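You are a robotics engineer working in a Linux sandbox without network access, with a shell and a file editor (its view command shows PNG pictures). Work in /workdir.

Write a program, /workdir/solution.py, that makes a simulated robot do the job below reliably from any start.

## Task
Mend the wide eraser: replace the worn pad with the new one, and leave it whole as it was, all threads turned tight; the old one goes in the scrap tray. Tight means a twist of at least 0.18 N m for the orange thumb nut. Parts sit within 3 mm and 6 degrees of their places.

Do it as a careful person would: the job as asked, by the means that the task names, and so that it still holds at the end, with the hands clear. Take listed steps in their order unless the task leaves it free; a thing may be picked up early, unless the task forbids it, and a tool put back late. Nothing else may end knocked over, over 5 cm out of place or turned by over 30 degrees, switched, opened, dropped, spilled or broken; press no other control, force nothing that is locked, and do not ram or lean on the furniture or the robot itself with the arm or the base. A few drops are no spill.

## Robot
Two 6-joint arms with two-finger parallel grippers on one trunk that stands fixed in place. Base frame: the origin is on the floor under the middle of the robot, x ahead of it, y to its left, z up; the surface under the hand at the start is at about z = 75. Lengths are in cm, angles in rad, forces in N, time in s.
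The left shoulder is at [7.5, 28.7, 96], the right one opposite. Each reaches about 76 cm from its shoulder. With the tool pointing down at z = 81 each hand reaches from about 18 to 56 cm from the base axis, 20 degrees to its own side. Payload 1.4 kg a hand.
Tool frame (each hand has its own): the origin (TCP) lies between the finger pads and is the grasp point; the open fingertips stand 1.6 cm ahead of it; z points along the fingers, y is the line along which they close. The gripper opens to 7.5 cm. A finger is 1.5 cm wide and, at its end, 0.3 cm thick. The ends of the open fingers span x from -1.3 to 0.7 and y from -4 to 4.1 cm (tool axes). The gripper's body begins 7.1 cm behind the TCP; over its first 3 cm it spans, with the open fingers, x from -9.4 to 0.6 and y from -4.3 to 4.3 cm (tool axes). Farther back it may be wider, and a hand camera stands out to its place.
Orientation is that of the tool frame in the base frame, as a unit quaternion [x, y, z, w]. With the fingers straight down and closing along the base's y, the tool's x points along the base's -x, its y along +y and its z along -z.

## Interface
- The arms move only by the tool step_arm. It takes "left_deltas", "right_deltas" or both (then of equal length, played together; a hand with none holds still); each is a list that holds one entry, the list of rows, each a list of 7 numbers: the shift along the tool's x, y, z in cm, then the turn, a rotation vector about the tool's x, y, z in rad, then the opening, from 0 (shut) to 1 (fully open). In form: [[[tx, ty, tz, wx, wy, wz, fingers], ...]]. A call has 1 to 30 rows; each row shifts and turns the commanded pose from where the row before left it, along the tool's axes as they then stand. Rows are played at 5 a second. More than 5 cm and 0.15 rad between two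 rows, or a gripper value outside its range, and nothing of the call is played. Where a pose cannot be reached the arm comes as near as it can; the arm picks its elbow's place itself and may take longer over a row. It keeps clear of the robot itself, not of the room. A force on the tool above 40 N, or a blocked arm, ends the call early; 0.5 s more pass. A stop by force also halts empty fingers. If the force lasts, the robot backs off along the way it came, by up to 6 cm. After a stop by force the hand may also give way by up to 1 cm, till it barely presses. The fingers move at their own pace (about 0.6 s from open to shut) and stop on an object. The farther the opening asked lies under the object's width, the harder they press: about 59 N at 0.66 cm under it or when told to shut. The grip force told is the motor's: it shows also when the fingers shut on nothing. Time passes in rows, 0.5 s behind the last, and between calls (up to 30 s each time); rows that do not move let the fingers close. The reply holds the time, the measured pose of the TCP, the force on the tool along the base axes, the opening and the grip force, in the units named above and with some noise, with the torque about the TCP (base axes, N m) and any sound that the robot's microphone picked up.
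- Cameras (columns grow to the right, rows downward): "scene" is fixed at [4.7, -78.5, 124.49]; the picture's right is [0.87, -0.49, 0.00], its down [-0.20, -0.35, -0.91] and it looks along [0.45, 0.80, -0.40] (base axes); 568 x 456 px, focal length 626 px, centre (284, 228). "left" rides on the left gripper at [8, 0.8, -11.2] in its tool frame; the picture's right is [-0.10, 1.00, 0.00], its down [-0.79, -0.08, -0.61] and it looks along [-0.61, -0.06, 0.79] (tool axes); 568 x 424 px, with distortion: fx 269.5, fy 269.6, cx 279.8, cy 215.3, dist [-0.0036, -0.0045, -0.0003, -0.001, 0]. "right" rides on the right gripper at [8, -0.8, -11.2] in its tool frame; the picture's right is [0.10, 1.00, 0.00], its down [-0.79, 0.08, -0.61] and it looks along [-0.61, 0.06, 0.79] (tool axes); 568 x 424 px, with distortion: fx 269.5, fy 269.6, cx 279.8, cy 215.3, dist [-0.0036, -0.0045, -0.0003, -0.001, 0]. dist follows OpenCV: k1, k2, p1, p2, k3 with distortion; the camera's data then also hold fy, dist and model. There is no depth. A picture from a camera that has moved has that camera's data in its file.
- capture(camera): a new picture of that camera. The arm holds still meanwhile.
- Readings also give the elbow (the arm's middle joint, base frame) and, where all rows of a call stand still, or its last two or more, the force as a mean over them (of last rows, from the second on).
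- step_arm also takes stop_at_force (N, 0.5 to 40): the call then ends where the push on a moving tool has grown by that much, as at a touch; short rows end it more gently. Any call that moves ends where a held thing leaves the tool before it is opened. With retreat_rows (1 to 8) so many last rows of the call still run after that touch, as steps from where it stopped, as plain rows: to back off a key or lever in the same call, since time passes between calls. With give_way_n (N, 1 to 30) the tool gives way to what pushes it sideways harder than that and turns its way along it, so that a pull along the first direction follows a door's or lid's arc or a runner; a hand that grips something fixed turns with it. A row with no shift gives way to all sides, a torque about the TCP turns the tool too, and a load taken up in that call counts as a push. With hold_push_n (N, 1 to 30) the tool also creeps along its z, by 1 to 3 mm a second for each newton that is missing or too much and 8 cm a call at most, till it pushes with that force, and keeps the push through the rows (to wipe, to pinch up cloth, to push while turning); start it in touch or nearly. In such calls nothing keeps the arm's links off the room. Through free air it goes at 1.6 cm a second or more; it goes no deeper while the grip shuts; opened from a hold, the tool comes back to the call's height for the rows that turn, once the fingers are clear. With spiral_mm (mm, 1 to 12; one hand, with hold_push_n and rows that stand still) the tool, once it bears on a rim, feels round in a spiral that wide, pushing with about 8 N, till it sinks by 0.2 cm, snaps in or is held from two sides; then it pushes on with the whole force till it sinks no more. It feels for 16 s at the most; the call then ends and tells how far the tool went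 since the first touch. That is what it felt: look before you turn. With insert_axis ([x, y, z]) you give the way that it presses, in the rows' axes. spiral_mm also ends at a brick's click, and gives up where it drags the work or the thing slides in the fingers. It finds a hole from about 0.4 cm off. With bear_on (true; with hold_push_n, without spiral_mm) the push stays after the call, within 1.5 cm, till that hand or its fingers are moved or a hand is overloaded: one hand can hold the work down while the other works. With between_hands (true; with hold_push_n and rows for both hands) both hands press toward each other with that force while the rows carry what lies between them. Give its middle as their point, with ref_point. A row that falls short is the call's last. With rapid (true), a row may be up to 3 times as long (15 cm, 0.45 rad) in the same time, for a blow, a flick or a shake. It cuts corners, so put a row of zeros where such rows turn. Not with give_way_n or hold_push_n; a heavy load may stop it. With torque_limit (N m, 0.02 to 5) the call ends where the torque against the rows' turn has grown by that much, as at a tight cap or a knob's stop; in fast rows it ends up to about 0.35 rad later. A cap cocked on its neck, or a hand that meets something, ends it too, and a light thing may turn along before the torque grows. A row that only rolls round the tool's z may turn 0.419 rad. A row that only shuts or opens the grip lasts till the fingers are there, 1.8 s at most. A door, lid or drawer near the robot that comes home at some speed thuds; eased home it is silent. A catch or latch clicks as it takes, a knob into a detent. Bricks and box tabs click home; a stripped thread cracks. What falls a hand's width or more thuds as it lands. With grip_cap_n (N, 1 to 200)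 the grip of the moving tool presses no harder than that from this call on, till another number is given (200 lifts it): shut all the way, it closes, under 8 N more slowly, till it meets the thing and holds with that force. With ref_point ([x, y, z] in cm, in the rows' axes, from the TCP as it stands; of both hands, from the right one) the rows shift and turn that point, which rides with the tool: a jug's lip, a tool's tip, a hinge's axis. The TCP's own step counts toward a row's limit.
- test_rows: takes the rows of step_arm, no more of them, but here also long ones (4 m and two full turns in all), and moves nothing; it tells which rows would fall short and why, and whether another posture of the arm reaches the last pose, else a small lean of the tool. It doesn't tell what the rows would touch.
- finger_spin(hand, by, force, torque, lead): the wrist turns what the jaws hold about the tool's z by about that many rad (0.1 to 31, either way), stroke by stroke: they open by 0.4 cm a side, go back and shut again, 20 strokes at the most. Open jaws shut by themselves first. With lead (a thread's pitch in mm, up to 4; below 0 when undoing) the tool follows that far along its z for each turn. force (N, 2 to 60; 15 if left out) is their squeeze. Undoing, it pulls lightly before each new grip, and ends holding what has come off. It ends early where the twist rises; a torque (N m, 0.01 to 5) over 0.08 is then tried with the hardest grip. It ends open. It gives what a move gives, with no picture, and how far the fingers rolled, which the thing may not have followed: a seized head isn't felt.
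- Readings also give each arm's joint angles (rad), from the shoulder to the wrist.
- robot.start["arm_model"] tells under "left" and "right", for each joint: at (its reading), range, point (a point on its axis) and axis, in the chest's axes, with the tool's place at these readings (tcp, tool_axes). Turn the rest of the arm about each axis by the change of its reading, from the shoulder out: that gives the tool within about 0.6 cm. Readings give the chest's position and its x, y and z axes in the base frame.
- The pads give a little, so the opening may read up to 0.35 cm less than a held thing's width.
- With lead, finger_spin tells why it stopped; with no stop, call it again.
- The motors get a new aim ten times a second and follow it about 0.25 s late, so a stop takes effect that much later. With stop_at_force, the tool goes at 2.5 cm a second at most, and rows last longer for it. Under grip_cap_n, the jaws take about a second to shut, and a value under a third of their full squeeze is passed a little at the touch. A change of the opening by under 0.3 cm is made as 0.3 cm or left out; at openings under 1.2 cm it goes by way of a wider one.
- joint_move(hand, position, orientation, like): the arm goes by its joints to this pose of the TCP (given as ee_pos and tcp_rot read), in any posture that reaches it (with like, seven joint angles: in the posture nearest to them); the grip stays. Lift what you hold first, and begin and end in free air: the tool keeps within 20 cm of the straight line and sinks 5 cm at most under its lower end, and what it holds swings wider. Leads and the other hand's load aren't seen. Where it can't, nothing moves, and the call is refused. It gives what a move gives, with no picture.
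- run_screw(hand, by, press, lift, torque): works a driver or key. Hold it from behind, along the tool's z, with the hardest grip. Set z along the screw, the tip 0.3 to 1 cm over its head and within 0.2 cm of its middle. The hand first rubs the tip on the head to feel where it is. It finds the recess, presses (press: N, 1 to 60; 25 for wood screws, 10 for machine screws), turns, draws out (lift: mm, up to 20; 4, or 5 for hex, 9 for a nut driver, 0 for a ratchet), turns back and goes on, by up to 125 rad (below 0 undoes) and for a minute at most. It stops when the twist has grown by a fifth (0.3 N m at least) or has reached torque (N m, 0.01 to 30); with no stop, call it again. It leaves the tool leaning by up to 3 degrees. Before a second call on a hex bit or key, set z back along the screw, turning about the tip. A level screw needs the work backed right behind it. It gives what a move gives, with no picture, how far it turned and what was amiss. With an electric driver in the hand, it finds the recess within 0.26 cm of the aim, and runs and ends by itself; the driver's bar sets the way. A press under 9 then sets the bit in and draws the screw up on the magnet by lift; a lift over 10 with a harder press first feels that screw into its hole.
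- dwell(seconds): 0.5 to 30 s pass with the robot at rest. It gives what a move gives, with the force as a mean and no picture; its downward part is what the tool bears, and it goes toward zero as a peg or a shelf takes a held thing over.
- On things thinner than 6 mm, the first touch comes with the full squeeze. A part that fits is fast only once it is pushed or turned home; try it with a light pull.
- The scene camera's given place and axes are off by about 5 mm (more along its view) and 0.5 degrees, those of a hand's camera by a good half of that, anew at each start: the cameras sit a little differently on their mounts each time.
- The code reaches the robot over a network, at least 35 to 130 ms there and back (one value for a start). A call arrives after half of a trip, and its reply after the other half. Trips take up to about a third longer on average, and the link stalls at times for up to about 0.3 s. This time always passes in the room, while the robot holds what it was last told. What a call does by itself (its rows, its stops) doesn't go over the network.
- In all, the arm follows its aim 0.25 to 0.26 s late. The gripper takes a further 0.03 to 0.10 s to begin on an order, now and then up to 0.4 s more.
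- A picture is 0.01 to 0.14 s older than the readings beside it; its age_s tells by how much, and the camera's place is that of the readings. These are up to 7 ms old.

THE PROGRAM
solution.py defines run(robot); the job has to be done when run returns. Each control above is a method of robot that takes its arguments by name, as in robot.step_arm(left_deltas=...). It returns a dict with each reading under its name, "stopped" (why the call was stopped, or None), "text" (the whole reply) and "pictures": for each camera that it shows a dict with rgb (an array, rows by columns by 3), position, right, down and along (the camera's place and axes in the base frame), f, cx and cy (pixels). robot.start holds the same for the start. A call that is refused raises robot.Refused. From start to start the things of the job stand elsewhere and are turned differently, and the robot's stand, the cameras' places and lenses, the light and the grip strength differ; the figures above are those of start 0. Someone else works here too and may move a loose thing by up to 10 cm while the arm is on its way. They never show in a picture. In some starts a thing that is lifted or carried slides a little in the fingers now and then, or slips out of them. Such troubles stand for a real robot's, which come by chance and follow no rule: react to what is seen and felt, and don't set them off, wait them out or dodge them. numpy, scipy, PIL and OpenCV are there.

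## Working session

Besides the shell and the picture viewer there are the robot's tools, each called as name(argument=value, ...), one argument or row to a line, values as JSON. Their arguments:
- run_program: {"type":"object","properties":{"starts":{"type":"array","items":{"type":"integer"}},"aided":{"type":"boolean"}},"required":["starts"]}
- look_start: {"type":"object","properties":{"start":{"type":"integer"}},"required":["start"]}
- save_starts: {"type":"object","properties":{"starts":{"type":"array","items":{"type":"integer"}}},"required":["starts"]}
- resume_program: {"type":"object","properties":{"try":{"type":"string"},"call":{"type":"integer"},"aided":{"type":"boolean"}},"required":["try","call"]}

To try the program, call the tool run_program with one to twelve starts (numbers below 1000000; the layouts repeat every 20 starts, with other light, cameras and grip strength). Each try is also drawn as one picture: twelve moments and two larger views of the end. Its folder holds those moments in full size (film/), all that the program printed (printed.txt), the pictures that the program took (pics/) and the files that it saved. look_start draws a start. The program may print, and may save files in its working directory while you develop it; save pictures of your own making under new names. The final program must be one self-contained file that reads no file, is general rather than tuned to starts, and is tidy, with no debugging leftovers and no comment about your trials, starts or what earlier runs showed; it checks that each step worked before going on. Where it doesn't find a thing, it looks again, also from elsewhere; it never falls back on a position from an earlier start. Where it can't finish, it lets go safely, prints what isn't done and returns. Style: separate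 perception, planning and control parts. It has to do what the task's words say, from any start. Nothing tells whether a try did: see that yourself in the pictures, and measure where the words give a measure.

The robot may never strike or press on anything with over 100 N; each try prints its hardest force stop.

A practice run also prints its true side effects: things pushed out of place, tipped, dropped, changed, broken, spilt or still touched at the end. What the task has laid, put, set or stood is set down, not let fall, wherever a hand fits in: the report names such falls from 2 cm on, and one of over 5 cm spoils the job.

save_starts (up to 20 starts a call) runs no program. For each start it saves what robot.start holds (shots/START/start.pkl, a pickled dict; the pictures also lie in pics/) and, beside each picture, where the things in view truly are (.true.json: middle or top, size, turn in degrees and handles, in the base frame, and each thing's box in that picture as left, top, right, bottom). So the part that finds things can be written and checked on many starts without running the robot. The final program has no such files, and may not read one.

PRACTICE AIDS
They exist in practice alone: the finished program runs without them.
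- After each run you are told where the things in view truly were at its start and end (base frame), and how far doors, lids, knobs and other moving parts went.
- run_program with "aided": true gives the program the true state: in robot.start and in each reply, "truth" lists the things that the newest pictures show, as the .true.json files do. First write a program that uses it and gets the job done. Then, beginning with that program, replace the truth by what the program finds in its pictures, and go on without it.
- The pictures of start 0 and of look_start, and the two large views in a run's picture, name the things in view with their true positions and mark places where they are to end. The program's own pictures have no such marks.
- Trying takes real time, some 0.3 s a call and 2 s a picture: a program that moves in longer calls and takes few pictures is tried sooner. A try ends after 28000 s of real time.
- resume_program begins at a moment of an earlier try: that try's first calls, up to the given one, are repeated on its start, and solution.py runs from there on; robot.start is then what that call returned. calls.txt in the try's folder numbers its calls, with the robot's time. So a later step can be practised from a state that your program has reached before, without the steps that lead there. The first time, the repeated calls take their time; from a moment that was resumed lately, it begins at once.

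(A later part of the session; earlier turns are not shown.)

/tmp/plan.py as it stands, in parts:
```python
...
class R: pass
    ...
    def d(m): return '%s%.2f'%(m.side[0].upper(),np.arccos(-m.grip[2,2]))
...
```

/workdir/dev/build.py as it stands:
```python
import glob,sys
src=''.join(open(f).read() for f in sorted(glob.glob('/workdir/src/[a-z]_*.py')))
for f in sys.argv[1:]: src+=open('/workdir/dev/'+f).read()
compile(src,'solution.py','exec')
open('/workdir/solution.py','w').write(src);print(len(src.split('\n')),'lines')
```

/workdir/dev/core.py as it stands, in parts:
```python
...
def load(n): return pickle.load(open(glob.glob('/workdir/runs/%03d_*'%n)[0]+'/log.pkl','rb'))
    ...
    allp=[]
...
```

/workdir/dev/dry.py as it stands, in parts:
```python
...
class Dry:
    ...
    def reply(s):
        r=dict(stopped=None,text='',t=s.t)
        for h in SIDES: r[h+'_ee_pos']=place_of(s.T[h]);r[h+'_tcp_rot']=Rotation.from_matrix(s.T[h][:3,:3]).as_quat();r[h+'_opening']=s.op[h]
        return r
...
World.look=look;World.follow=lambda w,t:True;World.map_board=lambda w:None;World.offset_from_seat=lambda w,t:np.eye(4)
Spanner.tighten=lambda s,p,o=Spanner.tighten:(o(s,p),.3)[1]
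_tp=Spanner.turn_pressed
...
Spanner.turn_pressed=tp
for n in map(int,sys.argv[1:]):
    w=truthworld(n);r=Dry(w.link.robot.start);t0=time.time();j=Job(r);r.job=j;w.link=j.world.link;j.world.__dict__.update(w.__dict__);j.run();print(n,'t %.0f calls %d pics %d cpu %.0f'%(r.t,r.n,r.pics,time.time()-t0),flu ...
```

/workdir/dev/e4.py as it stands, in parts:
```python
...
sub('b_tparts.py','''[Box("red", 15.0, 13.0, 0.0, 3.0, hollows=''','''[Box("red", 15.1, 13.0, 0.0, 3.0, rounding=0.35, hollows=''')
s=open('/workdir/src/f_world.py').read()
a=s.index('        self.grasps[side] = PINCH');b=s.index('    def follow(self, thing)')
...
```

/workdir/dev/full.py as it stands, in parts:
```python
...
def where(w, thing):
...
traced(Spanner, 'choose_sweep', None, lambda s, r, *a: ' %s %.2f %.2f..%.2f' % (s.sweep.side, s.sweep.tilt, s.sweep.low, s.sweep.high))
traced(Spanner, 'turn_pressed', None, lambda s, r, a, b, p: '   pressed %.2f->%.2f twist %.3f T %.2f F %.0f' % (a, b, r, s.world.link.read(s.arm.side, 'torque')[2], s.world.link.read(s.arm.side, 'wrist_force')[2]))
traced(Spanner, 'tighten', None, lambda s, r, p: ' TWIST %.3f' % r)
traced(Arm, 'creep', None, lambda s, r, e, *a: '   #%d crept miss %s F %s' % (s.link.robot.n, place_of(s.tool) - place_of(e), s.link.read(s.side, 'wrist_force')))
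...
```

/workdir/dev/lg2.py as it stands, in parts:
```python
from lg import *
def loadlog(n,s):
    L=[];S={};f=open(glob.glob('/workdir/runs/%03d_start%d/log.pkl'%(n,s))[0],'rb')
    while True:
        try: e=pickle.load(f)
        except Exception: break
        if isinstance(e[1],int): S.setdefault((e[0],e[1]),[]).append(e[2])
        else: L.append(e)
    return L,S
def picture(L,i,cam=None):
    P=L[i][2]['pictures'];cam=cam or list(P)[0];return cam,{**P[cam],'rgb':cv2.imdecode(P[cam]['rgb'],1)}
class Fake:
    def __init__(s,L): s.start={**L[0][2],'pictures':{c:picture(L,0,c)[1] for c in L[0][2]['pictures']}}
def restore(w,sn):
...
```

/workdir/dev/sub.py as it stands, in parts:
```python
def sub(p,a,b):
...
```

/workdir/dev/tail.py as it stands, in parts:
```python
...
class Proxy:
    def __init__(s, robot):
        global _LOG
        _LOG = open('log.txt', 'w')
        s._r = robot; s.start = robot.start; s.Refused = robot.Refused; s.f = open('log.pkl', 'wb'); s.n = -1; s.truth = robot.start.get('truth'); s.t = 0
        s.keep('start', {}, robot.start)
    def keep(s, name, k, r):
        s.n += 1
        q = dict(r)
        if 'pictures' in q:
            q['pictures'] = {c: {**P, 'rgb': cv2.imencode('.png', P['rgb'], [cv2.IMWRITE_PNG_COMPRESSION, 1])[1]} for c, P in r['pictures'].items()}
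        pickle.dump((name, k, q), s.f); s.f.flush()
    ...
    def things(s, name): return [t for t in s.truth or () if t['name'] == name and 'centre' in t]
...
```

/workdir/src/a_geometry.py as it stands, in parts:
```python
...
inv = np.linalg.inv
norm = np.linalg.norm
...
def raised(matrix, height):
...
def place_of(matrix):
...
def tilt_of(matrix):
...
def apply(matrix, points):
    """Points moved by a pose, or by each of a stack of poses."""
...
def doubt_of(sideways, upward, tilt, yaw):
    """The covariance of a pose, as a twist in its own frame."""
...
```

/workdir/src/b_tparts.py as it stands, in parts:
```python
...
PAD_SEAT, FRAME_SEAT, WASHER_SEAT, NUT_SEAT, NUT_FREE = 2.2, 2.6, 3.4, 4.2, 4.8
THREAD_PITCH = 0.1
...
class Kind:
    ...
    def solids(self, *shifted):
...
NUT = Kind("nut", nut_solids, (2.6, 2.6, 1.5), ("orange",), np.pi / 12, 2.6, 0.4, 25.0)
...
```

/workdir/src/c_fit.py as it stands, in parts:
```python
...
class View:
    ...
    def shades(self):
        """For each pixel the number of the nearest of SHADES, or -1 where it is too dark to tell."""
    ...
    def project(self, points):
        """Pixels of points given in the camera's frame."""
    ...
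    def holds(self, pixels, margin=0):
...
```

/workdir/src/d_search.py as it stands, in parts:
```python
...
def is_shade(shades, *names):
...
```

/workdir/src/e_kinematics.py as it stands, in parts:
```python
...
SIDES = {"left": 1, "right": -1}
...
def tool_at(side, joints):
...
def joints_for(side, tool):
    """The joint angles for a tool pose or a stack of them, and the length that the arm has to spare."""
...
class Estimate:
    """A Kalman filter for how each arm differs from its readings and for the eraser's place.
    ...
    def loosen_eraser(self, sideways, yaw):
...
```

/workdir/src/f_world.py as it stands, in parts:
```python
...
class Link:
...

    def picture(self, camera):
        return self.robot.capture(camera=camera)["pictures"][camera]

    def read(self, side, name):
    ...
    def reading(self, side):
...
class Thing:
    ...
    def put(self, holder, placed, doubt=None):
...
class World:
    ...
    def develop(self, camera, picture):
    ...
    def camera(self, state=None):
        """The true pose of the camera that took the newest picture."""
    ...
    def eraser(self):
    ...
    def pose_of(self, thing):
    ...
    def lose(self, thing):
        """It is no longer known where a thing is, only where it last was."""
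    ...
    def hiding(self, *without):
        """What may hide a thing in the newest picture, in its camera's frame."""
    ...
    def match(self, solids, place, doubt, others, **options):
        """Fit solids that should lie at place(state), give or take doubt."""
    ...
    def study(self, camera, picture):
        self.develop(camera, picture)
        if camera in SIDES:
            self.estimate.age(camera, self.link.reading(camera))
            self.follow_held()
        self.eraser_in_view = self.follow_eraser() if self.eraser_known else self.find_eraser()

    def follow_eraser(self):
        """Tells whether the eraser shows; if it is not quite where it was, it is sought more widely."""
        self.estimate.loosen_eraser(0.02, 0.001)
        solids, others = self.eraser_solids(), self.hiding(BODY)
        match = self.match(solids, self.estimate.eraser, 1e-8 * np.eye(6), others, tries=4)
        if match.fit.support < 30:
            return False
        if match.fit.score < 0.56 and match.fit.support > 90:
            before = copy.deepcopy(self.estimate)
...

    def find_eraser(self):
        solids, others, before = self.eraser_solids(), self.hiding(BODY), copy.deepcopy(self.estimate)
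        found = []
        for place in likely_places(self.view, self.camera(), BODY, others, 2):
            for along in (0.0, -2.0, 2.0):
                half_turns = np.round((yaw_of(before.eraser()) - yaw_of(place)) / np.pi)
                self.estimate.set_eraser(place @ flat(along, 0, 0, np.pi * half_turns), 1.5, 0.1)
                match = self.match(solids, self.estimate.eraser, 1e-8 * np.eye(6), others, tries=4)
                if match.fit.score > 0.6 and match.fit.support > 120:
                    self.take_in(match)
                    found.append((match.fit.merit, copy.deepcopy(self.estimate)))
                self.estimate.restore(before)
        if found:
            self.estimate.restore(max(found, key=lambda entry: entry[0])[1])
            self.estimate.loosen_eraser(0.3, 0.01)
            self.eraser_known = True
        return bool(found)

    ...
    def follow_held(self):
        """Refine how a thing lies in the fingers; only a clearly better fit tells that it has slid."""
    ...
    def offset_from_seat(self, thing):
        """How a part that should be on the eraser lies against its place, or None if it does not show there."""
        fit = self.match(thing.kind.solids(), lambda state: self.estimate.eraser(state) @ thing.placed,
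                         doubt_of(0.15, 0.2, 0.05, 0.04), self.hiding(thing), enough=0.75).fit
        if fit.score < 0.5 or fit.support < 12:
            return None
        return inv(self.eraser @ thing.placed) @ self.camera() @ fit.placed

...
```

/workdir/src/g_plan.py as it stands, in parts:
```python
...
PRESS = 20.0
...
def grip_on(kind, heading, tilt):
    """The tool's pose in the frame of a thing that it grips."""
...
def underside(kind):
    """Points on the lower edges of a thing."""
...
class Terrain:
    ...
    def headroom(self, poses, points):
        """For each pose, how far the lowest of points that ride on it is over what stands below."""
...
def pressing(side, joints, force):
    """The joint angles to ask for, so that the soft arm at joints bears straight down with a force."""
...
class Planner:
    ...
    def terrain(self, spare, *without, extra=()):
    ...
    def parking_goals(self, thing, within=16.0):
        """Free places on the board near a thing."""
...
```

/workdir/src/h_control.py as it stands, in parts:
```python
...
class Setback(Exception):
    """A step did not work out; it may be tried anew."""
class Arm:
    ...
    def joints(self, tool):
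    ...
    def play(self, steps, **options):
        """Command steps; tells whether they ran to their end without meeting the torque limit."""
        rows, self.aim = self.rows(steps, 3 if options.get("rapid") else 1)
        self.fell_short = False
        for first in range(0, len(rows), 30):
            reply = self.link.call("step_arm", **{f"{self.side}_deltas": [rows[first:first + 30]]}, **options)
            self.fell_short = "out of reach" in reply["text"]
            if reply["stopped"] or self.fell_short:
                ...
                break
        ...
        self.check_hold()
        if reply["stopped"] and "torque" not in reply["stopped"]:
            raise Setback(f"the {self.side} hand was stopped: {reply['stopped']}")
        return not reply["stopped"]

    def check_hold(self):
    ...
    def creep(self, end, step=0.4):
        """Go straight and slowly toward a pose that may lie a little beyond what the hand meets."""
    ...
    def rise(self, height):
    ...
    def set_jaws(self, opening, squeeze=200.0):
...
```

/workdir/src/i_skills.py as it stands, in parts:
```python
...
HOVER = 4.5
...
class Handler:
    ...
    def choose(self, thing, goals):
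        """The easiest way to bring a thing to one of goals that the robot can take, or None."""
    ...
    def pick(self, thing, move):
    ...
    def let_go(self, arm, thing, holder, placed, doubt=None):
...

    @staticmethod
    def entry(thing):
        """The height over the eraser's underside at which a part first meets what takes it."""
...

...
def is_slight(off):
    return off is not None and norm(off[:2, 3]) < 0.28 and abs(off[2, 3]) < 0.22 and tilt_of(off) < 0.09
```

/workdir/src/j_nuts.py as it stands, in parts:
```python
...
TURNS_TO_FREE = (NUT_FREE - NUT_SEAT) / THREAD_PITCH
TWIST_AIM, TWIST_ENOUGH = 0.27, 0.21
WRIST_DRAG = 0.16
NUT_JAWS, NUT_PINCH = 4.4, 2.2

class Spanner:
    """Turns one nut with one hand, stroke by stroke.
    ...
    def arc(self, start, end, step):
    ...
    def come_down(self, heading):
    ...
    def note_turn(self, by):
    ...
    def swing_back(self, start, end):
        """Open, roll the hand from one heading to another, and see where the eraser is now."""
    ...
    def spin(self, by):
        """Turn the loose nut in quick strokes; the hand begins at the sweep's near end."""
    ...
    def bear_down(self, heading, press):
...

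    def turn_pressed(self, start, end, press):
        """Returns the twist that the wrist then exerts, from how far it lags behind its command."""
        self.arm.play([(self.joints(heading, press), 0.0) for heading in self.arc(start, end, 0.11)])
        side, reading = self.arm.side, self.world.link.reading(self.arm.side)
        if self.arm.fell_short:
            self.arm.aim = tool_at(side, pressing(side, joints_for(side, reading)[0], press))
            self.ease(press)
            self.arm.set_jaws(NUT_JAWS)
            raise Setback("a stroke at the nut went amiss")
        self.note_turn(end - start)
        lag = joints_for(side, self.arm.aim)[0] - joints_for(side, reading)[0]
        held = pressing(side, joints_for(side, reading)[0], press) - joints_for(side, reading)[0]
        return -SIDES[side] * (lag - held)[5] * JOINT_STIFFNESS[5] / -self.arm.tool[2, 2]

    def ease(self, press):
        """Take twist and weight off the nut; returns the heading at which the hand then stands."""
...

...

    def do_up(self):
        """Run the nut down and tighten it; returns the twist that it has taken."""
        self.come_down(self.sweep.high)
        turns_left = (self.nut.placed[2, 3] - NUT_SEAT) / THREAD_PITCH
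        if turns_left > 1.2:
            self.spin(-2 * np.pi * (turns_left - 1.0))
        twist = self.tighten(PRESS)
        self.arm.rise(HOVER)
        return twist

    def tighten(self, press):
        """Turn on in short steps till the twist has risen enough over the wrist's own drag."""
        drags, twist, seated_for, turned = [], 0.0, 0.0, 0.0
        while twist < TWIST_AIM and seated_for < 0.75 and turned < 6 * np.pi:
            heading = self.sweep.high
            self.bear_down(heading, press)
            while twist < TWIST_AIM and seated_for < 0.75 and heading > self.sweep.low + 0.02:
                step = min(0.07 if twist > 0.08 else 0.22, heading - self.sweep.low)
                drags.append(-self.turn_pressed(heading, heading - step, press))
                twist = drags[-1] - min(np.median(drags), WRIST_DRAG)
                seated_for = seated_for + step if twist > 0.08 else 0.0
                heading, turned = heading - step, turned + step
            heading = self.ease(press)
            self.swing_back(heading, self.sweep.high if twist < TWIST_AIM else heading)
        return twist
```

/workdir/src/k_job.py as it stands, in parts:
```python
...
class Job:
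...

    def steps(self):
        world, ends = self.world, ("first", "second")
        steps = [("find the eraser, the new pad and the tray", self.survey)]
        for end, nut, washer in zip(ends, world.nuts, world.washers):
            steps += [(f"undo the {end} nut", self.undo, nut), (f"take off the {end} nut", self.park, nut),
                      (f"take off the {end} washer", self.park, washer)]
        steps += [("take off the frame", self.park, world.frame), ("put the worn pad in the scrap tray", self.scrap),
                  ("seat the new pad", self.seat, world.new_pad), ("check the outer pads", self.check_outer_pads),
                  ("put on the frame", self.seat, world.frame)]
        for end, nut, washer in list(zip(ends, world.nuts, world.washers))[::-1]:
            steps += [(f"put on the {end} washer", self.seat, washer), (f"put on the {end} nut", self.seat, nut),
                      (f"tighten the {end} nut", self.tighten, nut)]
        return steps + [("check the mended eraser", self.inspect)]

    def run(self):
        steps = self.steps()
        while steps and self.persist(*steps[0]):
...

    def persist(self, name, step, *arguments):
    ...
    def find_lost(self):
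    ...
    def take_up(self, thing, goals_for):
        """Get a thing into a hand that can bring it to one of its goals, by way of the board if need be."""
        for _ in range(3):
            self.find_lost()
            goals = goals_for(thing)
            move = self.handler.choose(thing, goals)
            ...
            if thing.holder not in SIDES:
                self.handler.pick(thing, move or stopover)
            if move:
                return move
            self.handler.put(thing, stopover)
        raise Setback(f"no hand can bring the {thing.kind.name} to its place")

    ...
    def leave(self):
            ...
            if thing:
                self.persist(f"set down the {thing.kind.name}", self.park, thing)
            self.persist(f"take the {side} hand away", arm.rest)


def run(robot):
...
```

```bash
cd /workdir/dev; cat > ed1.py <<'E'
from sub import sub
sub('j_nuts.py','''TWIST_AIM, TWIST_ENOUGH = 0.27, 0.21
WRIST_DRAG = 0.16
''','''TWIST_SEATED, TWIST_ENOUGH, TWIST_AIM, TWIST_MOST = 0.09, 0.21, 0.27, 0.36
''')
s=open('/workdir/src/j_nuts.py').read()
a=s.index('    def turn_pressed');b=s.index('    def ease')
s=s[:a]+'''    def turn_pressed(self, start, end, press):
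        """Returns the torque that is then read about the nut's axis."""
        self.arm.play([(self.joints(heading, press), 0.0) for heading in self.arc(start, end, 0.11)])
        side, link = self.arm.side, self.world.link
        if self.arm.fell_short:
            self.arm.aim = tool_at(side, pressing(side, joints_for(side, link.reading(side))[0], press))
            self.ease(press)
            self.arm.set_jaws(NUT_JAWS)
            raise Setback("a stroke at the nut went amiss")
        self.note_turn(end - start)
        lever = place_of(grip_on(NUT, end, self.sweep.tilt)) / 100
        return (link.read(side, "torque") + np.cross(lever, link.read(side, "wrist_force")))[2]

'''+s[b:]
a=s.index('    def do_up')
s=s[:a]+'''    def do_up(self):
        """Run the nut down and tighten it; returns the twist that it has taken."""
        self.come_down(self.sweep.high)
        turns_left = (self.nut.placed[2, 3] - NUT_SEAT) / THREAD_PITCH
        if turns_left > 1.2:
            self.spin(-2 * np.pi * (turns_left - 1.0))
        drag = None
        for _ in range(int(6 * np.pi / (self.sweep.high - self.sweep.low)) + 1):
            self.bear_down(self.sweep.high, PRESS)
            twist, felt = self.tighten(drag)
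            heading = self.ease(PRESS)
            if twist:
                break
            drag = drag or felt
            self.swing_back(heading, self.sweep.high)
        self.arm.set_jaws(NUT_JAWS)
        self.arm.rise(HOVER)
        self.world.estimate.loosen_eraser(0.5, 0.05)
        return twist

    def tighten(self, drag):
        """One stroke in short steps, till the twist has risen enough or the eraser turns along.

        The joints' friction shows in the torque; drag gives it for each heading, as an earlier
        stroke felt it. Returns the twist, 0 if the nut is not tight yet, and what this stroke felt."""
        headings, torques, twists, twist, yaws = [self.sweep.high], [], [0.0], 0.0, []
        while headings[-1] > self.sweep.low + 0.02:
            headings.append(max(headings[-1] - (0.07 if twists[-1] > TWIST_SEATED else 0.2), self.sweep.low))
            torques.append(self.turn_pressed(*headings[-2:], PRESS))
            twists.append(torques[-1] - (drag(headings[-1]) if drag else np.clip(np.median(torques), 0, 0.1)))
            twist = np.mean(twists[-2:])
            yaws = yaws + [self.world.glimpse_yaw(self.arm.side)] if twist > TWIST_SEATED else []
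            if twist > (TWIST_AIM if drag else TWIST_MOST) or yaws and yaws[0] - yaws[-1] > 0.09:
                return max(np.convolve(twists[-len(yaws) - 1:], [0.5, 0.5])), None
        evened = [max(np.median(torques[max(k - 2, 0):k + 3]), 0.0) for k in range(len(torques))]
        return 0.0, lambda heading: np.interp(heading, headings[:0:-1], evened[::-1])
'''
open('/workdir/src/j_nuts.py','w').write(s)

sub('f_world.py','''    def find_eraser(self):''','''    def glimpse_yaw(self, side):
        """How the eraser is turned, as a hand sees it that is bent by a load; nothing is learnt from it."""
        before = copy.deepcopy(self.estimate)
        self.develop(side, self.link.picture(side))
        self.estimate.loosen_eraser(0.4, 0.05)
        self.follow_eraser()
        yaw = self.estimate.state[Estimate.ERASER][2]
        self.estimate.restore(before)
        return yaw

    def find_eraser(self):''')
sub('f_world.py','''            self.follow_held()
        self.eraser_in_view = self.follow_eraser() if self.eraser_known else self.find_eraser()
''','''            self.follow_held()
        self.eraser_in_view = self.follow_eraser() if self.eraser_known else self.find_eraser()
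        for thing in self.things:
            if camera in SIDES and thing.holder == "board" and self.shows_bare_board_for(thing):
                self.lose(thing)

    def shows_bare_board_for(self, thing):
        spots = np.mgrid[-1:1:7j, -1:1:7j, 0:1].reshape(3, -1).T * (np.array(thing.kind.size) / 2 + 0.3)
        pixels = self.view.project(apply(inv(self.camera()) @ thing.placed, spots))
        return self.view.holds(pixels).all() and is_shade(self.view.shades[tuple(pixels.astype(int).T[::-1])], "board").mean() > 0.95
''')
sub('f_world.py','''        fit = self.match(thing.kind.solids(), lambda state: self.estimate.eraser(state) @ thing.placed,
                         doubt_of(0.15, 0.2, 0.05, 0.04), self.hiding(thing), enough=0.75).fit
''','''        doubt = doubt_of(0.03, 0.25, 0.01, 0.04) if thing.kind.round else doubt_of(0.1, 0.2, 0.05, 0.04)
        fit = self.match(thing.kind.solids(), lambda state: self.estimate.eraser(state) @ thing.placed, doubt,
                         self.hiding(thing), enough=0.75).fit
''')
sub('i_skills.py','norm(off[:2, 3]) < 0.28 and abs(off[2, 3]) < 0.22 and tilt_of(off) < 0.09','norm(off[:2, 3]) < 0.3 and abs(off[2, 3]) < 0.27 and tilt_of(off) < 0.1')
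sub('h_control.py','''        """Command steps; tells whether they ran to their end without meeting the torque limit."""
''','')
sub('h_control.py','''        if reply["stopped"] and "torque" not in reply["stopped"]:
            raise Setback(f"the {self.side} hand was stopped: {reply['stopped']}")
        return not reply["stopped"]
''','''        if reply["stopped"]:
            raise Setback(f"the {self.side} hand was stopped: {reply['stopped']}")
''')
s=open('/workdir/src/k_job.py').read()
a=s.index('    def steps');b=s.index('    def run(self)')
s=s[:a]+'''    def steps(self):
        world = self.world
        nuts, washers = (list(zip(("first", "second"), things)) for things in (world.nuts, world.washers))
        steps = [("find the eraser, the new pad and the tray", self.survey)]
        for end, nut in nuts:
            steps += [(f"undo the {end} nut", self.undo, nut), (f"take off the {end} nut", self.park, nut)]
        steps += [(f"take off the {end} washer", self.park, washer) for end, washer in washers[::-1]]
        steps += [("take off the frame", self.park, world.frame), ("put the worn pad in the scrap tray", self.scrap),
                  ("seat the new pad", self.seat, world.new_pad), ("check the outer pads", self.check_outer_pads),
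                  ("put on the frame", self.seat, world.frame)]
        steps += [(f"put on the {end} washer", self.seat, washer) for end, washer in washers]
        for end, nut in nuts[::-1]:
            steps += [(f"put on the {end} nut", self.seat, nut), (f"tighten the {end} nut", self.tighten, nut)]
        return steps + [("check the mended eraser", self.inspect)]

'''+s[b:]
open('/workdir/src/k_job.py','w').write(s)
sub('k_job.py','''        for _ in range(3):
            self.find_lost()
            goals = goals_for(thing)''','''        for _ in range(4):
            self.find_lost()
            goals = goals_for(thing)''')
sub('k_job.py','''                self.handler.pick(thing, move or stopover)
            if move:''','''                self.handler.pick(thing, move or stopover)
            if not all(other.holder for other in self.world.things):
                continue
            if move:''')
sub('k_job.py','''                self.persist(f"set down the {thing.kind.name}", self.park, thing)
''','''                self.persist(f"set down the {thing.kind.name}", self.handler.set_down, thing)
''')
sub('i_skills.py','''    @staticmethod
    def entry(thing):''','''    def set_down(self, thing):
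        """Be rid of a held thing: at a free place, or else on whatever lies under it."""
        if thing.holder not in SIDES:
            return
        arm, move = self.arms[thing.holder], self.choose(thing, self.planner.parking_goals(thing))
        if move:
            return self.put(thing, move)
        arm.creep(raised(arm.tool, -self.planner.terrain(0.0).headroom(self.world.pose_of(thing), underside(thing.kind))))
        self.let_go(arm, thing, None, self.world.pose_of(thing))

    @staticmethod
    def entry(thing):''')
E
./py ed1.py
python3 - <<'E'
p='/workdir/dev/dry.py';s=open(p).read()
a=s.index('Spanner.tighten=');b=s.index('for n in map')
s=s[:a]+'''World.glimpse_yaw=lambda w,h:0.
_tp=Spanner.turn_pressed
def tp(s,a,b,p):
    _tp(s,a,b,p);s.acc=getattr(s,'acc',0)+a-b;return .05+max(0,s.acc-6.3)*.5
Spanner.turn_pressed=tp
'''+s[b:]
s=s.replace("r[h+'_opening']=s.op[h]","r[h+'_opening']=s.op[h];r[h+'_torque']=[0,0,0];r[h+'_wrist_force']=[0,0,0]")
open(p,'w').write(s)
p='/workdir/dev/full.py';s=open(p).read()
s=s.replace("lambda s, r, p: ' TWIST %.3f' % r)","lambda s, r, p: ' TWIST %.3f' % r[0])\ntraced(World, 'glimpse_yaw', None, lambda s, r, h: '   #%d glimpse %.1f %s true %s nuts %s' % (s.link.robot.n, np.degrees(r), s._fits[-1], [t['yaw'] for t in s.link.robot.things('wide eraser body')], [(t['yaw'], t['foot_top_z'][0]) for t in s.link.robot.things('orange thumb nut')]))\ntraced(World, 'lose', lambda s, t: '   LOSE %s %s' % (t.kind.name, where(s, t)))")
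s=s.replace("'   pressed %.2f->%.2f twist %.3f T %.2f F %.0f' % (a, b, r, s.world.link.read(s.arm.side, 'torque')[2], s.world.link.read(s.arm.side, 'wrist_force')[2])","'   pressed %.2f->%.2f twist %.3f T %.2f F %s' % (a, b, r, s.world.link.read(s.arm.side, 'torque')[2], s.world.link.read(s.arm.side, 'wrist_force'))")
open(p,'w').write(s)
p='/workdir/dev/tail.py';s=open(p).read()
s=s.replace("s.f = open('log.pkl', 'wb');","s.f = open('log0.pkl', 'wb'); s.part = 0;").replace("        s.n += 1\n","        s.n += 1\n        if s.f.tell() > 30e6: s.part += 1; s.f = open('log%d.pkl' % s.part, 'wb')\n")
open(p,'w').write(s)
p='/workdir/dev/lg2.py';s=open(p).read()
a=s.index('def loadlog');b=s.index('def picture')
s=s[:a]+'''def loadlog(n,s):
    L=[];S={}
    for name in sorted(glob.glob('/workdir/runs/%03d_start%d/log*.pkl'%(n,s))):
        f=open(name,'rb')
        while True:
            try: e=pickle.load(f)
            except Exception: break
            if isinstance(e[1],int): S.setdefault((e[0],e[1]),[]).append(e[2])
            else: L.append(e)
    return L,S
'''+s[b:]
open(p,'w').write(s)
E
(./py dry.py 0 9 16 2 > /tmp/d1.txt 2>&1 &  ./py dry.py 1 10 11 8 > /tmp/d2.txt 2>&1; wait); cat /tmp/d1.txt /tmp/d2.txt; df -h /workdir
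```

```text
The eraser is mended.
0 t 784 calls 373 pics 160 cpu 8
The eraser is mended.
9 t 818 calls 410 pics 181 cpu 8
The eraser is mended.
16 t 786 calls 401 pics 177 cpu 7
The eraser is mended.
2 t 754 calls 366 pics 161 cpu 8
The eraser is mended.
1 t 751 calls 373 pics 164 cpu 8
The eraser is mended.
10 t 776 calls 393 pics 175 cpu 8
The eraser is mended.
11 t 770 calls 384 pics 171 cpu 7
The eraser is mended.
8 t 797 calls 378 pics 161 cpu 8
Filesystem      Size  Used Avail Use% Mounted on
/dev/vda        252G  2.1G   80G   3% /
```

```bash
cd /workdir/dev; (./py plan.py 0 1 2 3 4 5 6 7 8 9 > /tmp/d1.txt 2>&1 &  ./py plan.py 10 11 12 13 14 15 16 17 18 19 > /tmp/d2.txt 2>&1; wait); cat /tmp/d1.txt /tmp/d2.txt
```

```text
0 res1 [l 0.17 3.8] nL0.17 wL0.00 [r 0.00 4.0] nR0.00 wR0.00 fR0.17 oR0.17 pL0.33 fR0.17 wR0.00 nR0.00 wL0.00 nL0.17 2s
1 res1 [r 0.00 4.0] nR0.00 wR0.00 [r 0.00 3.4] nR0.00 wR0.00 fR0.00 oR0.00 pL0.00 fR0.00 wR0.00 nR0.00 wR0.00 nR0.00 2s
2 res1 [l 0.00 4.0] nL0.17 wL0.00 [l 0.17 3.8] nL0.00 wL0.17 fL0.00 oL0.48 pL0.00 fL0.00 wL0.17 nL0.00 wL0.00 nL0.00 2s
3 res1 [l 0.00 4.0] nL0.00 wL0.00 [r 0.00 4.0] nR0.00 wR0.00 fL0.00 oR0.17 pL0.00 fL0.00 wR0.00 nR0.00 wL0.00 nL0.00 2s
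4 res1 [l 0.00 4.0] nL0.00 wL0.00 [r 0.00 4.0] nR0.00 wR0.00 fL0.00 oR0.33 pL0.00 fL0.00 wR0.00 nR0.00 wL0.00 nL0.00 2s
5 res1 [l 0.00 4.0] nL0.00 wL0.17 [r 0.00 4.0] nR0.00 wR0.00 fR0.17 oR0.00 pR0.00 fR0.17 wR0.00 nR0.00 wL0.17 nL0.00 2s
6 res1 [l 0.00 4.0] nL0.00 wL0.00 [r 0.00 4.0] nR0.00 wR0.00 fL0.00 oR0.33 pL0.00 fL0.00 wR0.00 nR0.00 wL0.00 nL0.00 2s
7 res1 [l 0.00 4.0] nL0.00 wL0.00 [l 0.00 2.5] nR0.00 wR0.00 fL0.00 oR0.17 pL0.00 fL0.00 wR0.00 nR0.00 wL0.00 nL0.00 2s
8 res1 [l 0.17 3.8] nL0.17 wL0.17 [r 0.00 4.0] nR0.00 wR0.00 fR0.00 oR0.00 pL0.48 fR0.00 wR0.00 nR0.00 wL0.17 nL0.17 2s
9 res1 [l 0.62 2.2] nL0.48 wR0.48 [r 0.00 4.0] nR0.00 wR0.00 fR0.17 oR0.17 relayL0.48 pR0.33 fR0.17 wR0.00 nR0.00 wR0.48 nL0.48 2s
10 res1 [l 0.00 4.0] nL0.00 wL0.00 [l 0.48 2.4] nL0.33 wL0.33 fL0.00 oL0.62 pL0.00 fL0.00 wL0.33 nL0.33 wL0.00 nL0.00 2s
11 res1 [r 0.33 2.6] nR0.33 wR0.00 [r 0.00 4.0] nR0.00 wR0.00 fR0.00 oR0.00 pR0.00 fR0.00 wR0.00 nR0.00 wR0.00 nR0.33 2s
12 res1 [l 0.00 4.0] nL0.00 wL0.00 [r 0.00 4.0] nR0.00 wR0.17 fL0.00 oR0.17 pL0.00 fL0.00 wR0.17 nR0.00 wL0.00 nL0.00 2s
13 res1 [l 0.00 4.0] nL0.00 wL0.00 [l 0.00 4.0] nR0.00 wR0.00 fL0.00 oR0.17 pL0.00 fL0.00 wR0.00 nR0.00 wL0.00 nL0.00 2s
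14 res1 [l 0.00 4.0] nL0.00 wL0.00 [r 0.00 3.1] nL0.00 wR0.00 fR0.00 oR0.00 pL0.00 fR0.00 wR0.00 nL0.00 wL0.00 nL0.00 2s
15 res1 [r 0.00 4.0] nR0.00 wL0.00 [r 0.00 4.0] nR0.00 wR0.00 fR0.00 oR0.00 pL0.17 fR0.00 wR0.00 nR0.00 wL0.00 nR0.00 2s
16 res1 [l -0.33 2.1] nL0.00 wL0.00 [l 0.00 4.0] nL0.00 wL0.00 fL0.00 oL0.00 pL0.00 fL0.00 wL0.00 nL0.00 wL0.00 nL0.00 1s
17 res1 [l 0.00 4.0] nL0.00 wL0.00 [l 0.17 3.8] nL0.17 wL0.00 fL0.00 oL0.62 pL0.00 fL0.00 wL0.00 nL0.17 wL0.00 nL0.00 2s
18 res1 [l 0.00 4.0] nL0.00 wL0.00 [r 0.17 3.8] nL0.33 wR0.00 fL0.00 oR0.00 pL0.00 fL0.00 wR0.00 nL0.33 wL0.00 nL0.00 2s
19 res1 [l 0.00 4.0] nL0.00 wL0.00 [l 0.00 4.0] nL0.00 wL0.00 fL0.00 oL0.48 pL0.00 fL0.00 wL0.00 nL0.00 wL0.00 nL0.00 2s
```

```bash
cd /workdir/dev && ./py build.py tail.py full.py
```

```text
2172 lines
```

run_program(
  starts=[0,1,2,3,9,10,14,16],
  aided=true,
)

```text
start 0: the program ran to its end; ended at 555 s after 318 calls; force stops 0; side effects: none; picture: runs/019_start0/film.png
truly, at the start (base frame, cm): wide eraser body middle [48.4, -2.6, 78.8], turned -91.0 degrees; outer felt pad middle [48.5, 2.1, 79.6], turned -91.0 degrees; new pad middle [39.1, 27.4, 77.4], turned 36.0 degrees; outer felt pad middle [48.3, -7.3, 79.6], turned -91.0 degrees; pad frame middle [48.4, -2.6, 78.9], turned -91.0 degrees; thick brass washer middle [48.5, 7.4, 79.7], turned -91.0 degrees; thick brass washer middle [48.3, -12.6, 79.7], turned -91.0 degrees; orange thumb nut middle [48.5, 7.4, 80.8], turned -91.0 degrees; orange thumb nut middle [48.3, -12.6, 80.8], turned -91.0 degrees; worn pad middle [48.4, -2.6, 79.6], turned -91.0 degrees; scrap tray top [44.2, -29.8, 76.3], turned -85.0 degrees; mending board middle [39.0, -3.2, 75.4], turned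 -85.0 degrees; scrap tray middle [44.2, -29.8, 77.4], turned -85.0 degrees; eraser leaflet middle [66.3, 18.4, 88.3], turned -85.0 degrees
truly, at the end (base frame, cm): wide eraser body middle [47.4, -3.4, 78.8], turned -84.0 degrees; outer felt pad middle [46.8, 1.3, 79.6], turned -84.0 degrees; new pad middle [47.4, -3.4, 79.6], turned -83.0 degrees; outer felt pad middle [47.9, -8.1, 79.6], turned -84.0 degrees; pad frame middle [33.5, 0.3, 76.3], turned 133.0 degrees; thick brass washer middle [40.4, 14.5, 76.3], turned -83.0 degrees; thick brass washer middle [52.6, -19.4, 76.3], turned -83.0 degrees; orange thumb nut middle [34.7, -17.5, 76.6], turned 179.0 degrees; worn pad middle [44.4, -29.9, 77.8], turned -175.0 degrees; scrap tray top [44.2, -29.8, 76.3], turned -85.0 degrees; scrap tray middle [44.2, -29.8, 77.4], turned -85.0 degrees; small whiteboard middle [54.8, 55.7, 75.4], turned -82.0 degrees
While trying to put on the frame: no hand can bring the frame to its place.
While trying to put on the frame: no hand can bring the frame to its place.
While trying to put on the frame: no hand can bring the frame to its place.
While trying to put on the frame: no hand can bring the frame to its place.
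While trying to put on the frame: no hand can bring the frame to its place.
While trying to put on the frame: no hand can bring the frame to its place.
While trying to put on the frame: no hand can bring the frame to its place.
Not done: put on the frame; put on the first washer; put on the second washer; put on the second nut; tighten the second nut; put on the first nut; tighten the first nut; check the mended eraser

start 1: the program ran to its end; ended at 525 s after 328 calls; force stops 0; side effects: be frame is still touched; picture: runs/019_start1/film.png
truly, at the start (base frame, cm): wide eraser body middle [28.6, -10.1, 78.8], turned -102.0 degrees; outer felt pad middle [29.6, -5.5, 79.6], turned -102.0 degrees; new pad middle [37.0, 8.2, 77.4], turned 112.0 degrees; outer felt pad middle [27.7, -14.7, 79.6], turned -102.0 degrees; pad frame middle [28.6, -10.1, 78.9], turned -102.0 degrees; thick brass washer middle [30.7, -0.3, 79.7], turned -102.0 degrees; thick brass washer middle [26.6, -19.9, 79.7], turned -102.0 degrees; orange thumb nut middle [30.7, -0.3, 80.8], turned -102.0 degrees; orange thumb nut middle [26.6, -19.9, 80.8], turned -102.0 degrees; worn pad middle [28.6, -10.1, 79.6], turned -102.0 degrees; scrap tray top [26.5, -37.0, 76.3], turned -132.0 degrees; scrap tray middle [26.5, -37.0, 77.4], turned -132.0 degrees; mending board middle [28.4, -17.1, 75.4], turned -125.0 degrees; eraser leaflet middle [63.8, -26.6, 88.3], turned -141.0 degrees; folded paper middle [50.0, -55.2, 75.1], its own corners [[47.0, -48.5, 75.0], [42.8, -54.3, 75.2], [52.7, -61.8, 75.2], [57.1, -55.6, 75.0]], 39% lying open
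truly, at the end (base frame, cm): wide eraser body middle [29.9, -11.3, 78.8], turned -103.0 degrees; outer felt pad middle [30.9, -6.7, 79.6], turned -103.0 degrees; new pad middle [29.9, -11.4, 79.6], turned 77.0 degrees; outer felt pad middle [28.8, -16.0, 79.6], turned -103.0 degrees; pad frame middle [24.4, -27.0, 81.7], turned -162.0 degrees; thick brass washer middle [30.2, 5.1, 76.3], turned -44.0 degrees; thick brass washer middle [21.5, -14.4, 76.3], turned -104.0 degrees; orange thumb nut middle [24.2, -2.9, 76.6], turned 156.0 degrees; orange thumb nut middle [37.6, -25.3, 76.6], turned 147.0 degrees; worn pad middle [26.6, -37.0, 77.8], turned 168.0 degrees; scrap tray top [26.5, -37.0, 76.3], turned -132.0 degrees; scrap tray middle [26.5, -37.0, 77.4], turned -132.0 degrees; mending board middle [28.4, -17.1, 75.4], turned -125.0 degrees; folded paper middle [50.0, -55.2, 75.1], its own corners [[47.0, -48.5, 75.0], [42.8, -54.3, 75.2], [52.7, -61.8, 75.2], [57.1, -55.6, 75.0]], 39% lying open
While trying to put on the frame: the eraser is not where it was.
While trying to put on the frame: the right hand cannot reach where it should.
While trying to put on the frame: no hand can bring the frame to its place.
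While trying to put on the frame: no hand can bring the frame to its place.
While trying to put on the frame: no hand can bring the frame to its place.
While trying to put on the frame: no hand can bring the frame to its place.
While trying to put on the frame: no hand can bring the frame to its place.
Not done: put on the frame; put on the first washer; put on the second washer; put on the second nut; tighten the second nut; put on the first nut; tighten the first nut; check the mended eraser

start 2: the program ran to its end; ended at 1038 s after 680 calls; force stops 0; side effects: none; picture: runs/019_start2/film.png
truly, at the start (base frame, cm): wide eraser body middle [51.2, 15.6, 78.8], turned -99.0 degrees; outer felt pad middle [51.9, 20.2, 79.6], turned -99.0 degrees; new pad middle [36.5, 15.2, 77.4], turned -64.0 degrees; outer felt pad middle [50.4, 10.9, 79.6], turned -99.0 degrees; pad frame middle [51.2, 15.6, 78.9], turned -99.0 degrees; thick brass washer middle [52.8, 25.4, 79.7], turned -99.0 degrees; thick brass washer middle [49.6, 5.7, 79.7], turned -99.0 degrees; orange thumb nut middle [52.8, 25.4, 80.8], turned -99.0 degrees; orange thumb nut middle [49.6, 5.7, 80.8], turned -99.0 degrees; worn pad middle [51.2, 15.6, 79.6], turned -99.0 degrees; scrap tray top [46.7, -10.7, 76.3], turned 59.0 degrees; scrap tray middle [46.7, -10.7, 77.4], turned 59.0 degrees; mending board middle [44.3, 7.1, 75.4], turned -87.0 degrees
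truly, at the end (base frame, cm): wide eraser body middle [49.6, 15.1, 78.8], turned -103.0 degrees; outer felt pad middle [50.6, 19.6, 79.6], turned -103.0 degrees; new pad middle [49.5, 15.1, 79.6], turned -102.0 degrees; outer felt pad middle [48.5, 10.5, 79.6], turned -102.0 degrees; pad frame middle [49.5, 15.0, 78.9], turned -103.0 degrees; thick brass washer middle [51.8, 24.8, 79.7], turned -103.0 degrees; thick brass washer middle [47.4, 5.3, 79.7], turned -103.0 degrees; orange thumb nut middle [51.8, 24.8, 80.8], turned 139.0 degrees; orange thumb nut middle [47.4, 5.3, 80.8], turned 139.0 degrees; worn pad middle [47.1, -10.9, 77.8], turned -61.0 degrees; scrap tray top [46.7, -10.8, 76.3], turned 59.0 degrees; scrap tray middle [46.7, -10.8, 77.4], turned 59.0 degrees
While trying to put on the frame: the eraser is not where it was.
The eraser is mended.

start 3: the program ran to its end; ended at 1020 s after 676 calls; force stops 0; side effects: none; picture: runs/019_start3/film.png
truly, at the start (base frame, cm): wide eraser body middle [40.1, 4.0, 78.8], turned -111.0 degrees; outer felt pad middle [41.7, 8.4, 79.6], turned -111.0 degrees; new pad middle [44.2, 28.7, 77.4], turned 165.0 degrees; outer felt pad middle [38.4, -0.4, 79.6], turned -111.0 degrees; pad frame middle [40.1, 4.0, 78.9], turned -111.0 degrees; thick brass washer middle [43.6, 13.3, 79.7], turned -111.0 degrees; thick brass washer middle [36.5, -5.3, 79.7], turned -111.0 degrees; orange thumb nut middle [43.6, 13.3, 80.8], turned -111.0 degrees; orange thumb nut middle [36.5, -5.3, 80.8], turned -111.0 degrees; worn pad middle [40.1, 4.0, 79.6], turned -111.0 degrees; scrap tray top [35.9, -17.6, 76.3], turned 160.0 degrees; scrap tray middle [35.9, -17.6, 77.4], turned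 160.0 degrees; mending board middle [39.6, 1.1, 75.4], turned -103.0 degrees
truly, at the end (base frame, cm): wide eraser body middle [40.5, 3.3, 78.8], turned -110.0 degrees; outer felt pad middle [42.1, 7.7, 79.6], turned -110.0 degrees; new pad middle [40.5, 3.3, 79.6], turned 71.0 degrees; outer felt pad middle [38.9, -1.1, 79.6], turned -110.0 degrees; pad frame middle [40.6, 3.3, 78.9], turned -110.0 degrees; thick brass washer middle [44.0, 12.7, 79.7], turned -115.0 degrees; thick brass washer middle [37.1, -6.1, 79.7], turned -145.0 degrees; orange thumb nut middle [43.9, 12.7, 80.8], turned 135.0 degrees; orange thumb nut middle [37.1, -6.1, 80.8], turned 140.0 degrees; worn pad middle [36.0, -17.4, 77.8], turned -140.0 degrees; scrap tray top [35.9, -17.6, 76.3], turned 160.0 degrees; scrap tray middle [35.9, -17.6, 77.4], turned 160.0 degrees
The eraser is mended.

start 9: the program ran to its end; ended at 335 s after 157 calls; force stops 0; side effects: none; picture: runs/019_start9/film.png
truly, at the start (base frame, cm): wide eraser body middle [47.2, -6.1, 78.8], turned -128.0 degrees; outer felt pad middle [50.1, -2.4, 79.6], turned -128.0 degrees; new pad middle [61.8, 19.7, 77.4], turned -87.0 degrees; outer felt pad middle [44.3, -9.8, 79.6], turned -128.0 degrees; pad frame middle [47.2, -6.1, 78.9], turned -128.0 degrees; thick brass washer middle [53.4, 1.8, 79.7], turned -128.0 degrees; thick brass washer middle [41.1, -14.0, 79.7], turned -128.0 degrees; orange thumb nut middle [53.4, 1.8, 80.8], turned -128.0 degrees; orange thumb nut middle [41.1, -14.0, 80.8], turned -128.0 degrees; worn pad middle [47.2, -6.1, 79.6], turned -128.0 degrees; scrap tray top [45.7, -34.3, 76.3], turned -98.0 degrees; scrap tray middle [45.7, -34.3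, 77.4], turned -98.0 degrees; mending board middle [46.7, -7.2, 75.4], turned -98.0 degrees
truly, at the end (base frame, cm): wide eraser body middle [48.1, -6.4, 78.8], turned -123.0 degrees; outer felt pad middle [50.6, -2.4, 79.6], turned -123.0 degrees; new pad middle [61.8, 19.7, 77.4], turned -87.0 degrees; outer felt pad middle [45.5, -10.3, 79.6], turned -123.0 degrees; pad frame middle [48.1, -6.4, 78.9], turned -123.0 degrees; thick brass washer middle [53.5, 2.0, 79.7], turned -123.0 degrees; thick brass washer middle [42.6, -14.8, 79.7], turned -123.0 degrees; orange thumb nut middle [53.5, 2.0, 80.8], turned -123.0 degrees; orange thumb nut middle [40.9, -21.1, 76.6], turned 131.0 degrees; worn pad middle [48.1, -6.4, 79.6], turned -123.0 degrees; scrap tray top [45.7, -34.3, 76.3], turned -98.0 degrees; scrap tray middle [45.7, -34.3, 77.4], turned -98.0 degrees
While trying to undo the first nut: a thing lies elsewhere than was planned for.
While trying to undo the second nut: the eraser is not where it was.
While trying to undo the second nut: the eraser is not where it was.
While trying to undo the second nut: the eraser is not where it was.
While trying to undo the second nut: the eraser is not where it was.
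While trying to undo the second nut: the eraser is not where it was.
While trying to undo the second nut: the eraser is not where it was.
While trying to undo the second nut: the eraser is not where it was.
Not done: undo the second nut; take off the second nut; take off the second washer; take off the first washer; take off the frame; put the worn pad in the scrap tray; seat the new pad; check the outer pads; put on the frame; put on the first washer; put on the second washer; put on the second nut; tighten the second nut; put on the first nut; tighten the first nut; check the mended eraser

start 10: the program ran to its end; ended at 1115 s after 598 calls; force stops 0; side effects: none; picture: runs/019_start10/film.png
truly, at the start (base frame, cm): wide eraser body middle [44.7, 8.5, 78.8], turned -54.0 degrees; outer felt pad middle [41.9, 12.3, 79.6], turned -54.0 degrees; new pad middle [35.7, 39.3, 77.4], turned -103.0 degrees; outer felt pad middle [47.5, 4.7, 79.6], turned -54.0 degrees; pad frame middle [44.7, 8.5, 78.9], turned -54.0 degrees; thick brass washer middle [38.7, 16.6, 79.7], turned -54.0 degrees; thick brass washer middle [50.6, 0.5, 79.7], turned -54.0 degrees; orange thumb nut middle [38.7, 16.6, 80.8], turned -54.0 degrees; orange thumb nut middle [50.6, 0.5, 80.8], turned -54.0 degrees; worn pad middle [44.7, 8.5, 79.6], turned -54.0 degrees; scrap tray top [46.1, -15.1, 76.3], turned -85.0 degrees; mending board middle [40.7, 11.6, 75.4], turned -85.0 degrees; scrap tray middle [46.1, -15.1, 77.4], turned -85.0 degrees; eraser leaflet middle [68.0, 23.3, 88.3], turned -85.0 degrees
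truly, at the end (base frame, cm): wide eraser body middle [42.7, 25.3, 78.8], turned -25.0 degrees; outer felt pad middle [38.4, 27.4, 79.6], turned -25.0 degrees; new pad middle [35.7, 39.3, 77.4], turned -103.0 degrees; outer felt pad middle [47.0, 23.3, 79.6], turned -25.0 degrees; pad frame middle [42.7, 25.3, 78.9], turned -25.0 degrees; thick brass washer middle [41.1, 21.0, 76.3], turned -25.0 degrees; thick brass washer middle [47.0, 2.4, 76.3], turned -26.0 degrees; orange thumb nut middle [35.6, 21.8, 76.6], turned -157.0 degrees; orange thumb nut middle [51.4, 0.3, 76.6], turned -146.0 degrees; worn pad middle [42.7, 25.4, 79.6], turned -25.0 degrees; scrap tray top [46.1, -15.1, 76.3], turned -85.0 degrees; mending board middle [40.7, 11.6, 75.4], turned -85.0 degrees; scrap tray middle [46.1, -15.1, 77.4], turned -85.0 degrees
While trying to take off the frame: the fingers did not get the frame.
While trying to put the worn pad in the scrap tray: the frame is nowhere to be seen.
While trying to put the worn pad in the scrap tray: the frame is nowhere to be seen.
While trying to put the worn pad in the scrap tray: the frame is nowhere to be seen.
While trying to put the worn pad in the scrap tray: the frame is nowhere to be seen.
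While trying to put the worn pad in the scrap tray: the frame is nowhere to be seen.
While trying to put the worn pad in the scrap tray: the frame is nowhere to be seen.
While trying to put the worn pad in the scrap tray: the frame is nowhere to be seen.
Not done: put the worn pad in the scrap tray; seat the new pad; check the outer pads; put on the frame; put on the first washer; put on the second washer; put on the second nut; tighten the second nut; put on the first nut; tighten the first nut; check the mended eraser

start 14: the program ran to its end; ended at 759 s after 387 calls; force stops 0; side effects: none; picture: runs/019_start14/film.png
truly, at the start (base frame, cm): wide eraser body middle [29.2, 5.9, 78.8], turned -103.0 degrees; outer felt pad middle [30.3, 10.5, 79.6], turned -103.0 degrees; new pad middle [40.6, 24.7, 77.4], turned -81.0 degrees; outer felt pad middle [28.2, 1.3, 79.6], turned -103.0 degrees; pad frame middle [29.2, 5.9, 78.9], turned -103.0 degrees; thick brass washer middle [31.5, 15.6, 79.7], turned -103.0 degrees; thick brass washer middle [26.9, -3.8, 79.7], turned -103.0 degrees; orange thumb nut middle [31.5, 15.6, 80.8], turned -103.0 degrees; orange thumb nut middle [26.9, -3.8, 80.8], turned -103.0 degrees; worn pad middle [29.2, 5.9, 79.6], turned -103.0 degrees; scrap tray top [31.9, -23.2, 76.3], turned -99.0 degrees; scrap tray middle [31.9, -23.2, 77.4], turned -99.0 degrees; mending board middle [33.0, 3.9, 75.4], turned -99.0 degrees; eraser leaflet middle [64.5, 10.3, 88.3], turned -104.0 degrees
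truly, at the end (base frame, cm): wide eraser body middle [29.9, 5.7, 78.8], turned -95.0 degrees; outer felt pad middle [30.3, 10.4, 79.6], turned -95.0 degrees; new pad middle [40.6, 24.7, 77.4], turned -81.0 degrees; outer felt pad middle [29.5, 1.0, 79.6], turned -95.0 degrees; pad frame middle [29.9, 5.7, 78.9], turned -95.0 degrees; thick brass washer middle [30.8, 15.6, 79.7], turned -95.0 degrees; thick brass washer middle [29.1, -4.3, 79.7], turned -95.0 degrees; orange thumb nut middle [30.8, 15.7, 81.4], turned -119.0 degrees; orange thumb nut middle [29.8, -10.8, 76.6], turned 149.0 degrees; worn pad middle [29.9, 5.7, 79.6], turned -95.0 degrees; scrap tray top [31.9, -23.2, 76.3], turned -99.0 degrees; scrap tray middle [31.9, -23.2, 77.4], turned -99.0 degrees; mending board middle [33.0, 3.9, 75.4], turned -99.0 degrees
While trying to undo the second nut: the nut has not risen.
While trying to undo the second nut: the nut has not risen.
While trying to undo the second nut: the nut has not risen.
While trying to undo the second nut: the nut has not risen.
While trying to undo the second nut: the nut has not risen.
While trying to undo the second nut: the nut has not risen.
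While trying to undo the second nut: the nut has not risen.
Not done: undo the second nut; take off the second nut; take off the second washer; take off the first washer; take off the frame; put the worn pad in the scrap tray; seat the new pad; check the outer pads; put on the frame; put on the first washer; put on the second washer; put on the second nut; tighten the second nut; put on the first nut; tighten the first nut; check the mended eraser

start 16: the program ran to its end; ended at 1122 s after 757 calls; force stops 0; side effects: none; picture: runs/019_start16/film.png
truly, at the start (base frame, cm): wide eraser body middle [27.9, 20.2, 78.8], turned -39.0 degrees; outer felt pad middle [24.3, 23.1, 79.6], turned -39.0 degrees; new pad middle [32.5, 41.1, 77.4], turned 69.0 degrees; outer felt pad middle [31.6, 17.2, 79.6], turned -39.0 degrees; pad frame middle [27.9, 20.2, 78.9], turned -39.0 degrees; thick brass washer middle [20.1, 26.5, 79.7], turned -39.0 degrees; thick brass washer middle [35.7, 13.9, 79.7], turned -39.0 degrees; orange thumb nut middle [20.1, 26.5, 80.8], turned -39.0 degrees; orange thumb nut middle [35.7, 13.9, 80.8], turned -39.0 degrees; worn pad middle [27.9, 20.2, 79.6], turned -39.0 degrees; scrap tray top [38.8, 1.0, 76.3], turned 13.0 degrees; mending board middle [31.2, 10.8, 75.4], turned -78.0 degrees; scrap tray middle [38.8, 1.0, 77.4], turned 13.0 degrees; eraser leaflet middle [57.9, 23.9, 88.3], turned -76.0 degrees
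truly, at the end (base frame, cm): wide eraser body middle [27.0, 17.2, 78.8], turned -47.0 degrees; outer felt pad middle [23.8, 20.6, 79.6], turned -47.0 degrees; new pad middle [27.0, 17.2, 79.6], turned -46.0 degrees; outer felt pad middle [30.2, 13.8, 79.6], turned -46.0 degrees; pad frame middle [27.1, 17.2, 78.9], turned -47.0 degrees; thick brass washer middle [20.2, 24.4, 79.7], turned 14.0 degrees; thick brass washer middle [33.9, 10.0, 79.7], turned -47.0 degrees; orange thumb nut middle [20.1, 24.5, 80.8], turned -118.0 degrees; orange thumb nut middle [33.9, 9.9, 80.8], turned -119.0 degrees; worn pad middle [38.9, 1.1, 77.8], turned -47.0 degrees; scrap tray top [38.8, 1.0, 76.3], turned 13.0 degrees; mending board middle [31.2, 10.8, 75.4], turned -78.0 degrees; small whiteboard middle [38.6, 67.8, 75.4], turned -75.0 degrees; eraser leaflet middle [57.9, 23.9, 88.3], turned -76.0 degrees
While trying to put on the first washer: the eraser is not where it was.
While trying to put on the first washer: the eraser is not where it was.
While trying to put on the first washer: the eraser is not where it was.
While trying to put on the first washer: the eraser is not where it was.
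While trying to put on the first washer: the eraser is not where it was.
While trying to put on the first washer: the eraser is not where it was.
The eraser is mended.
```

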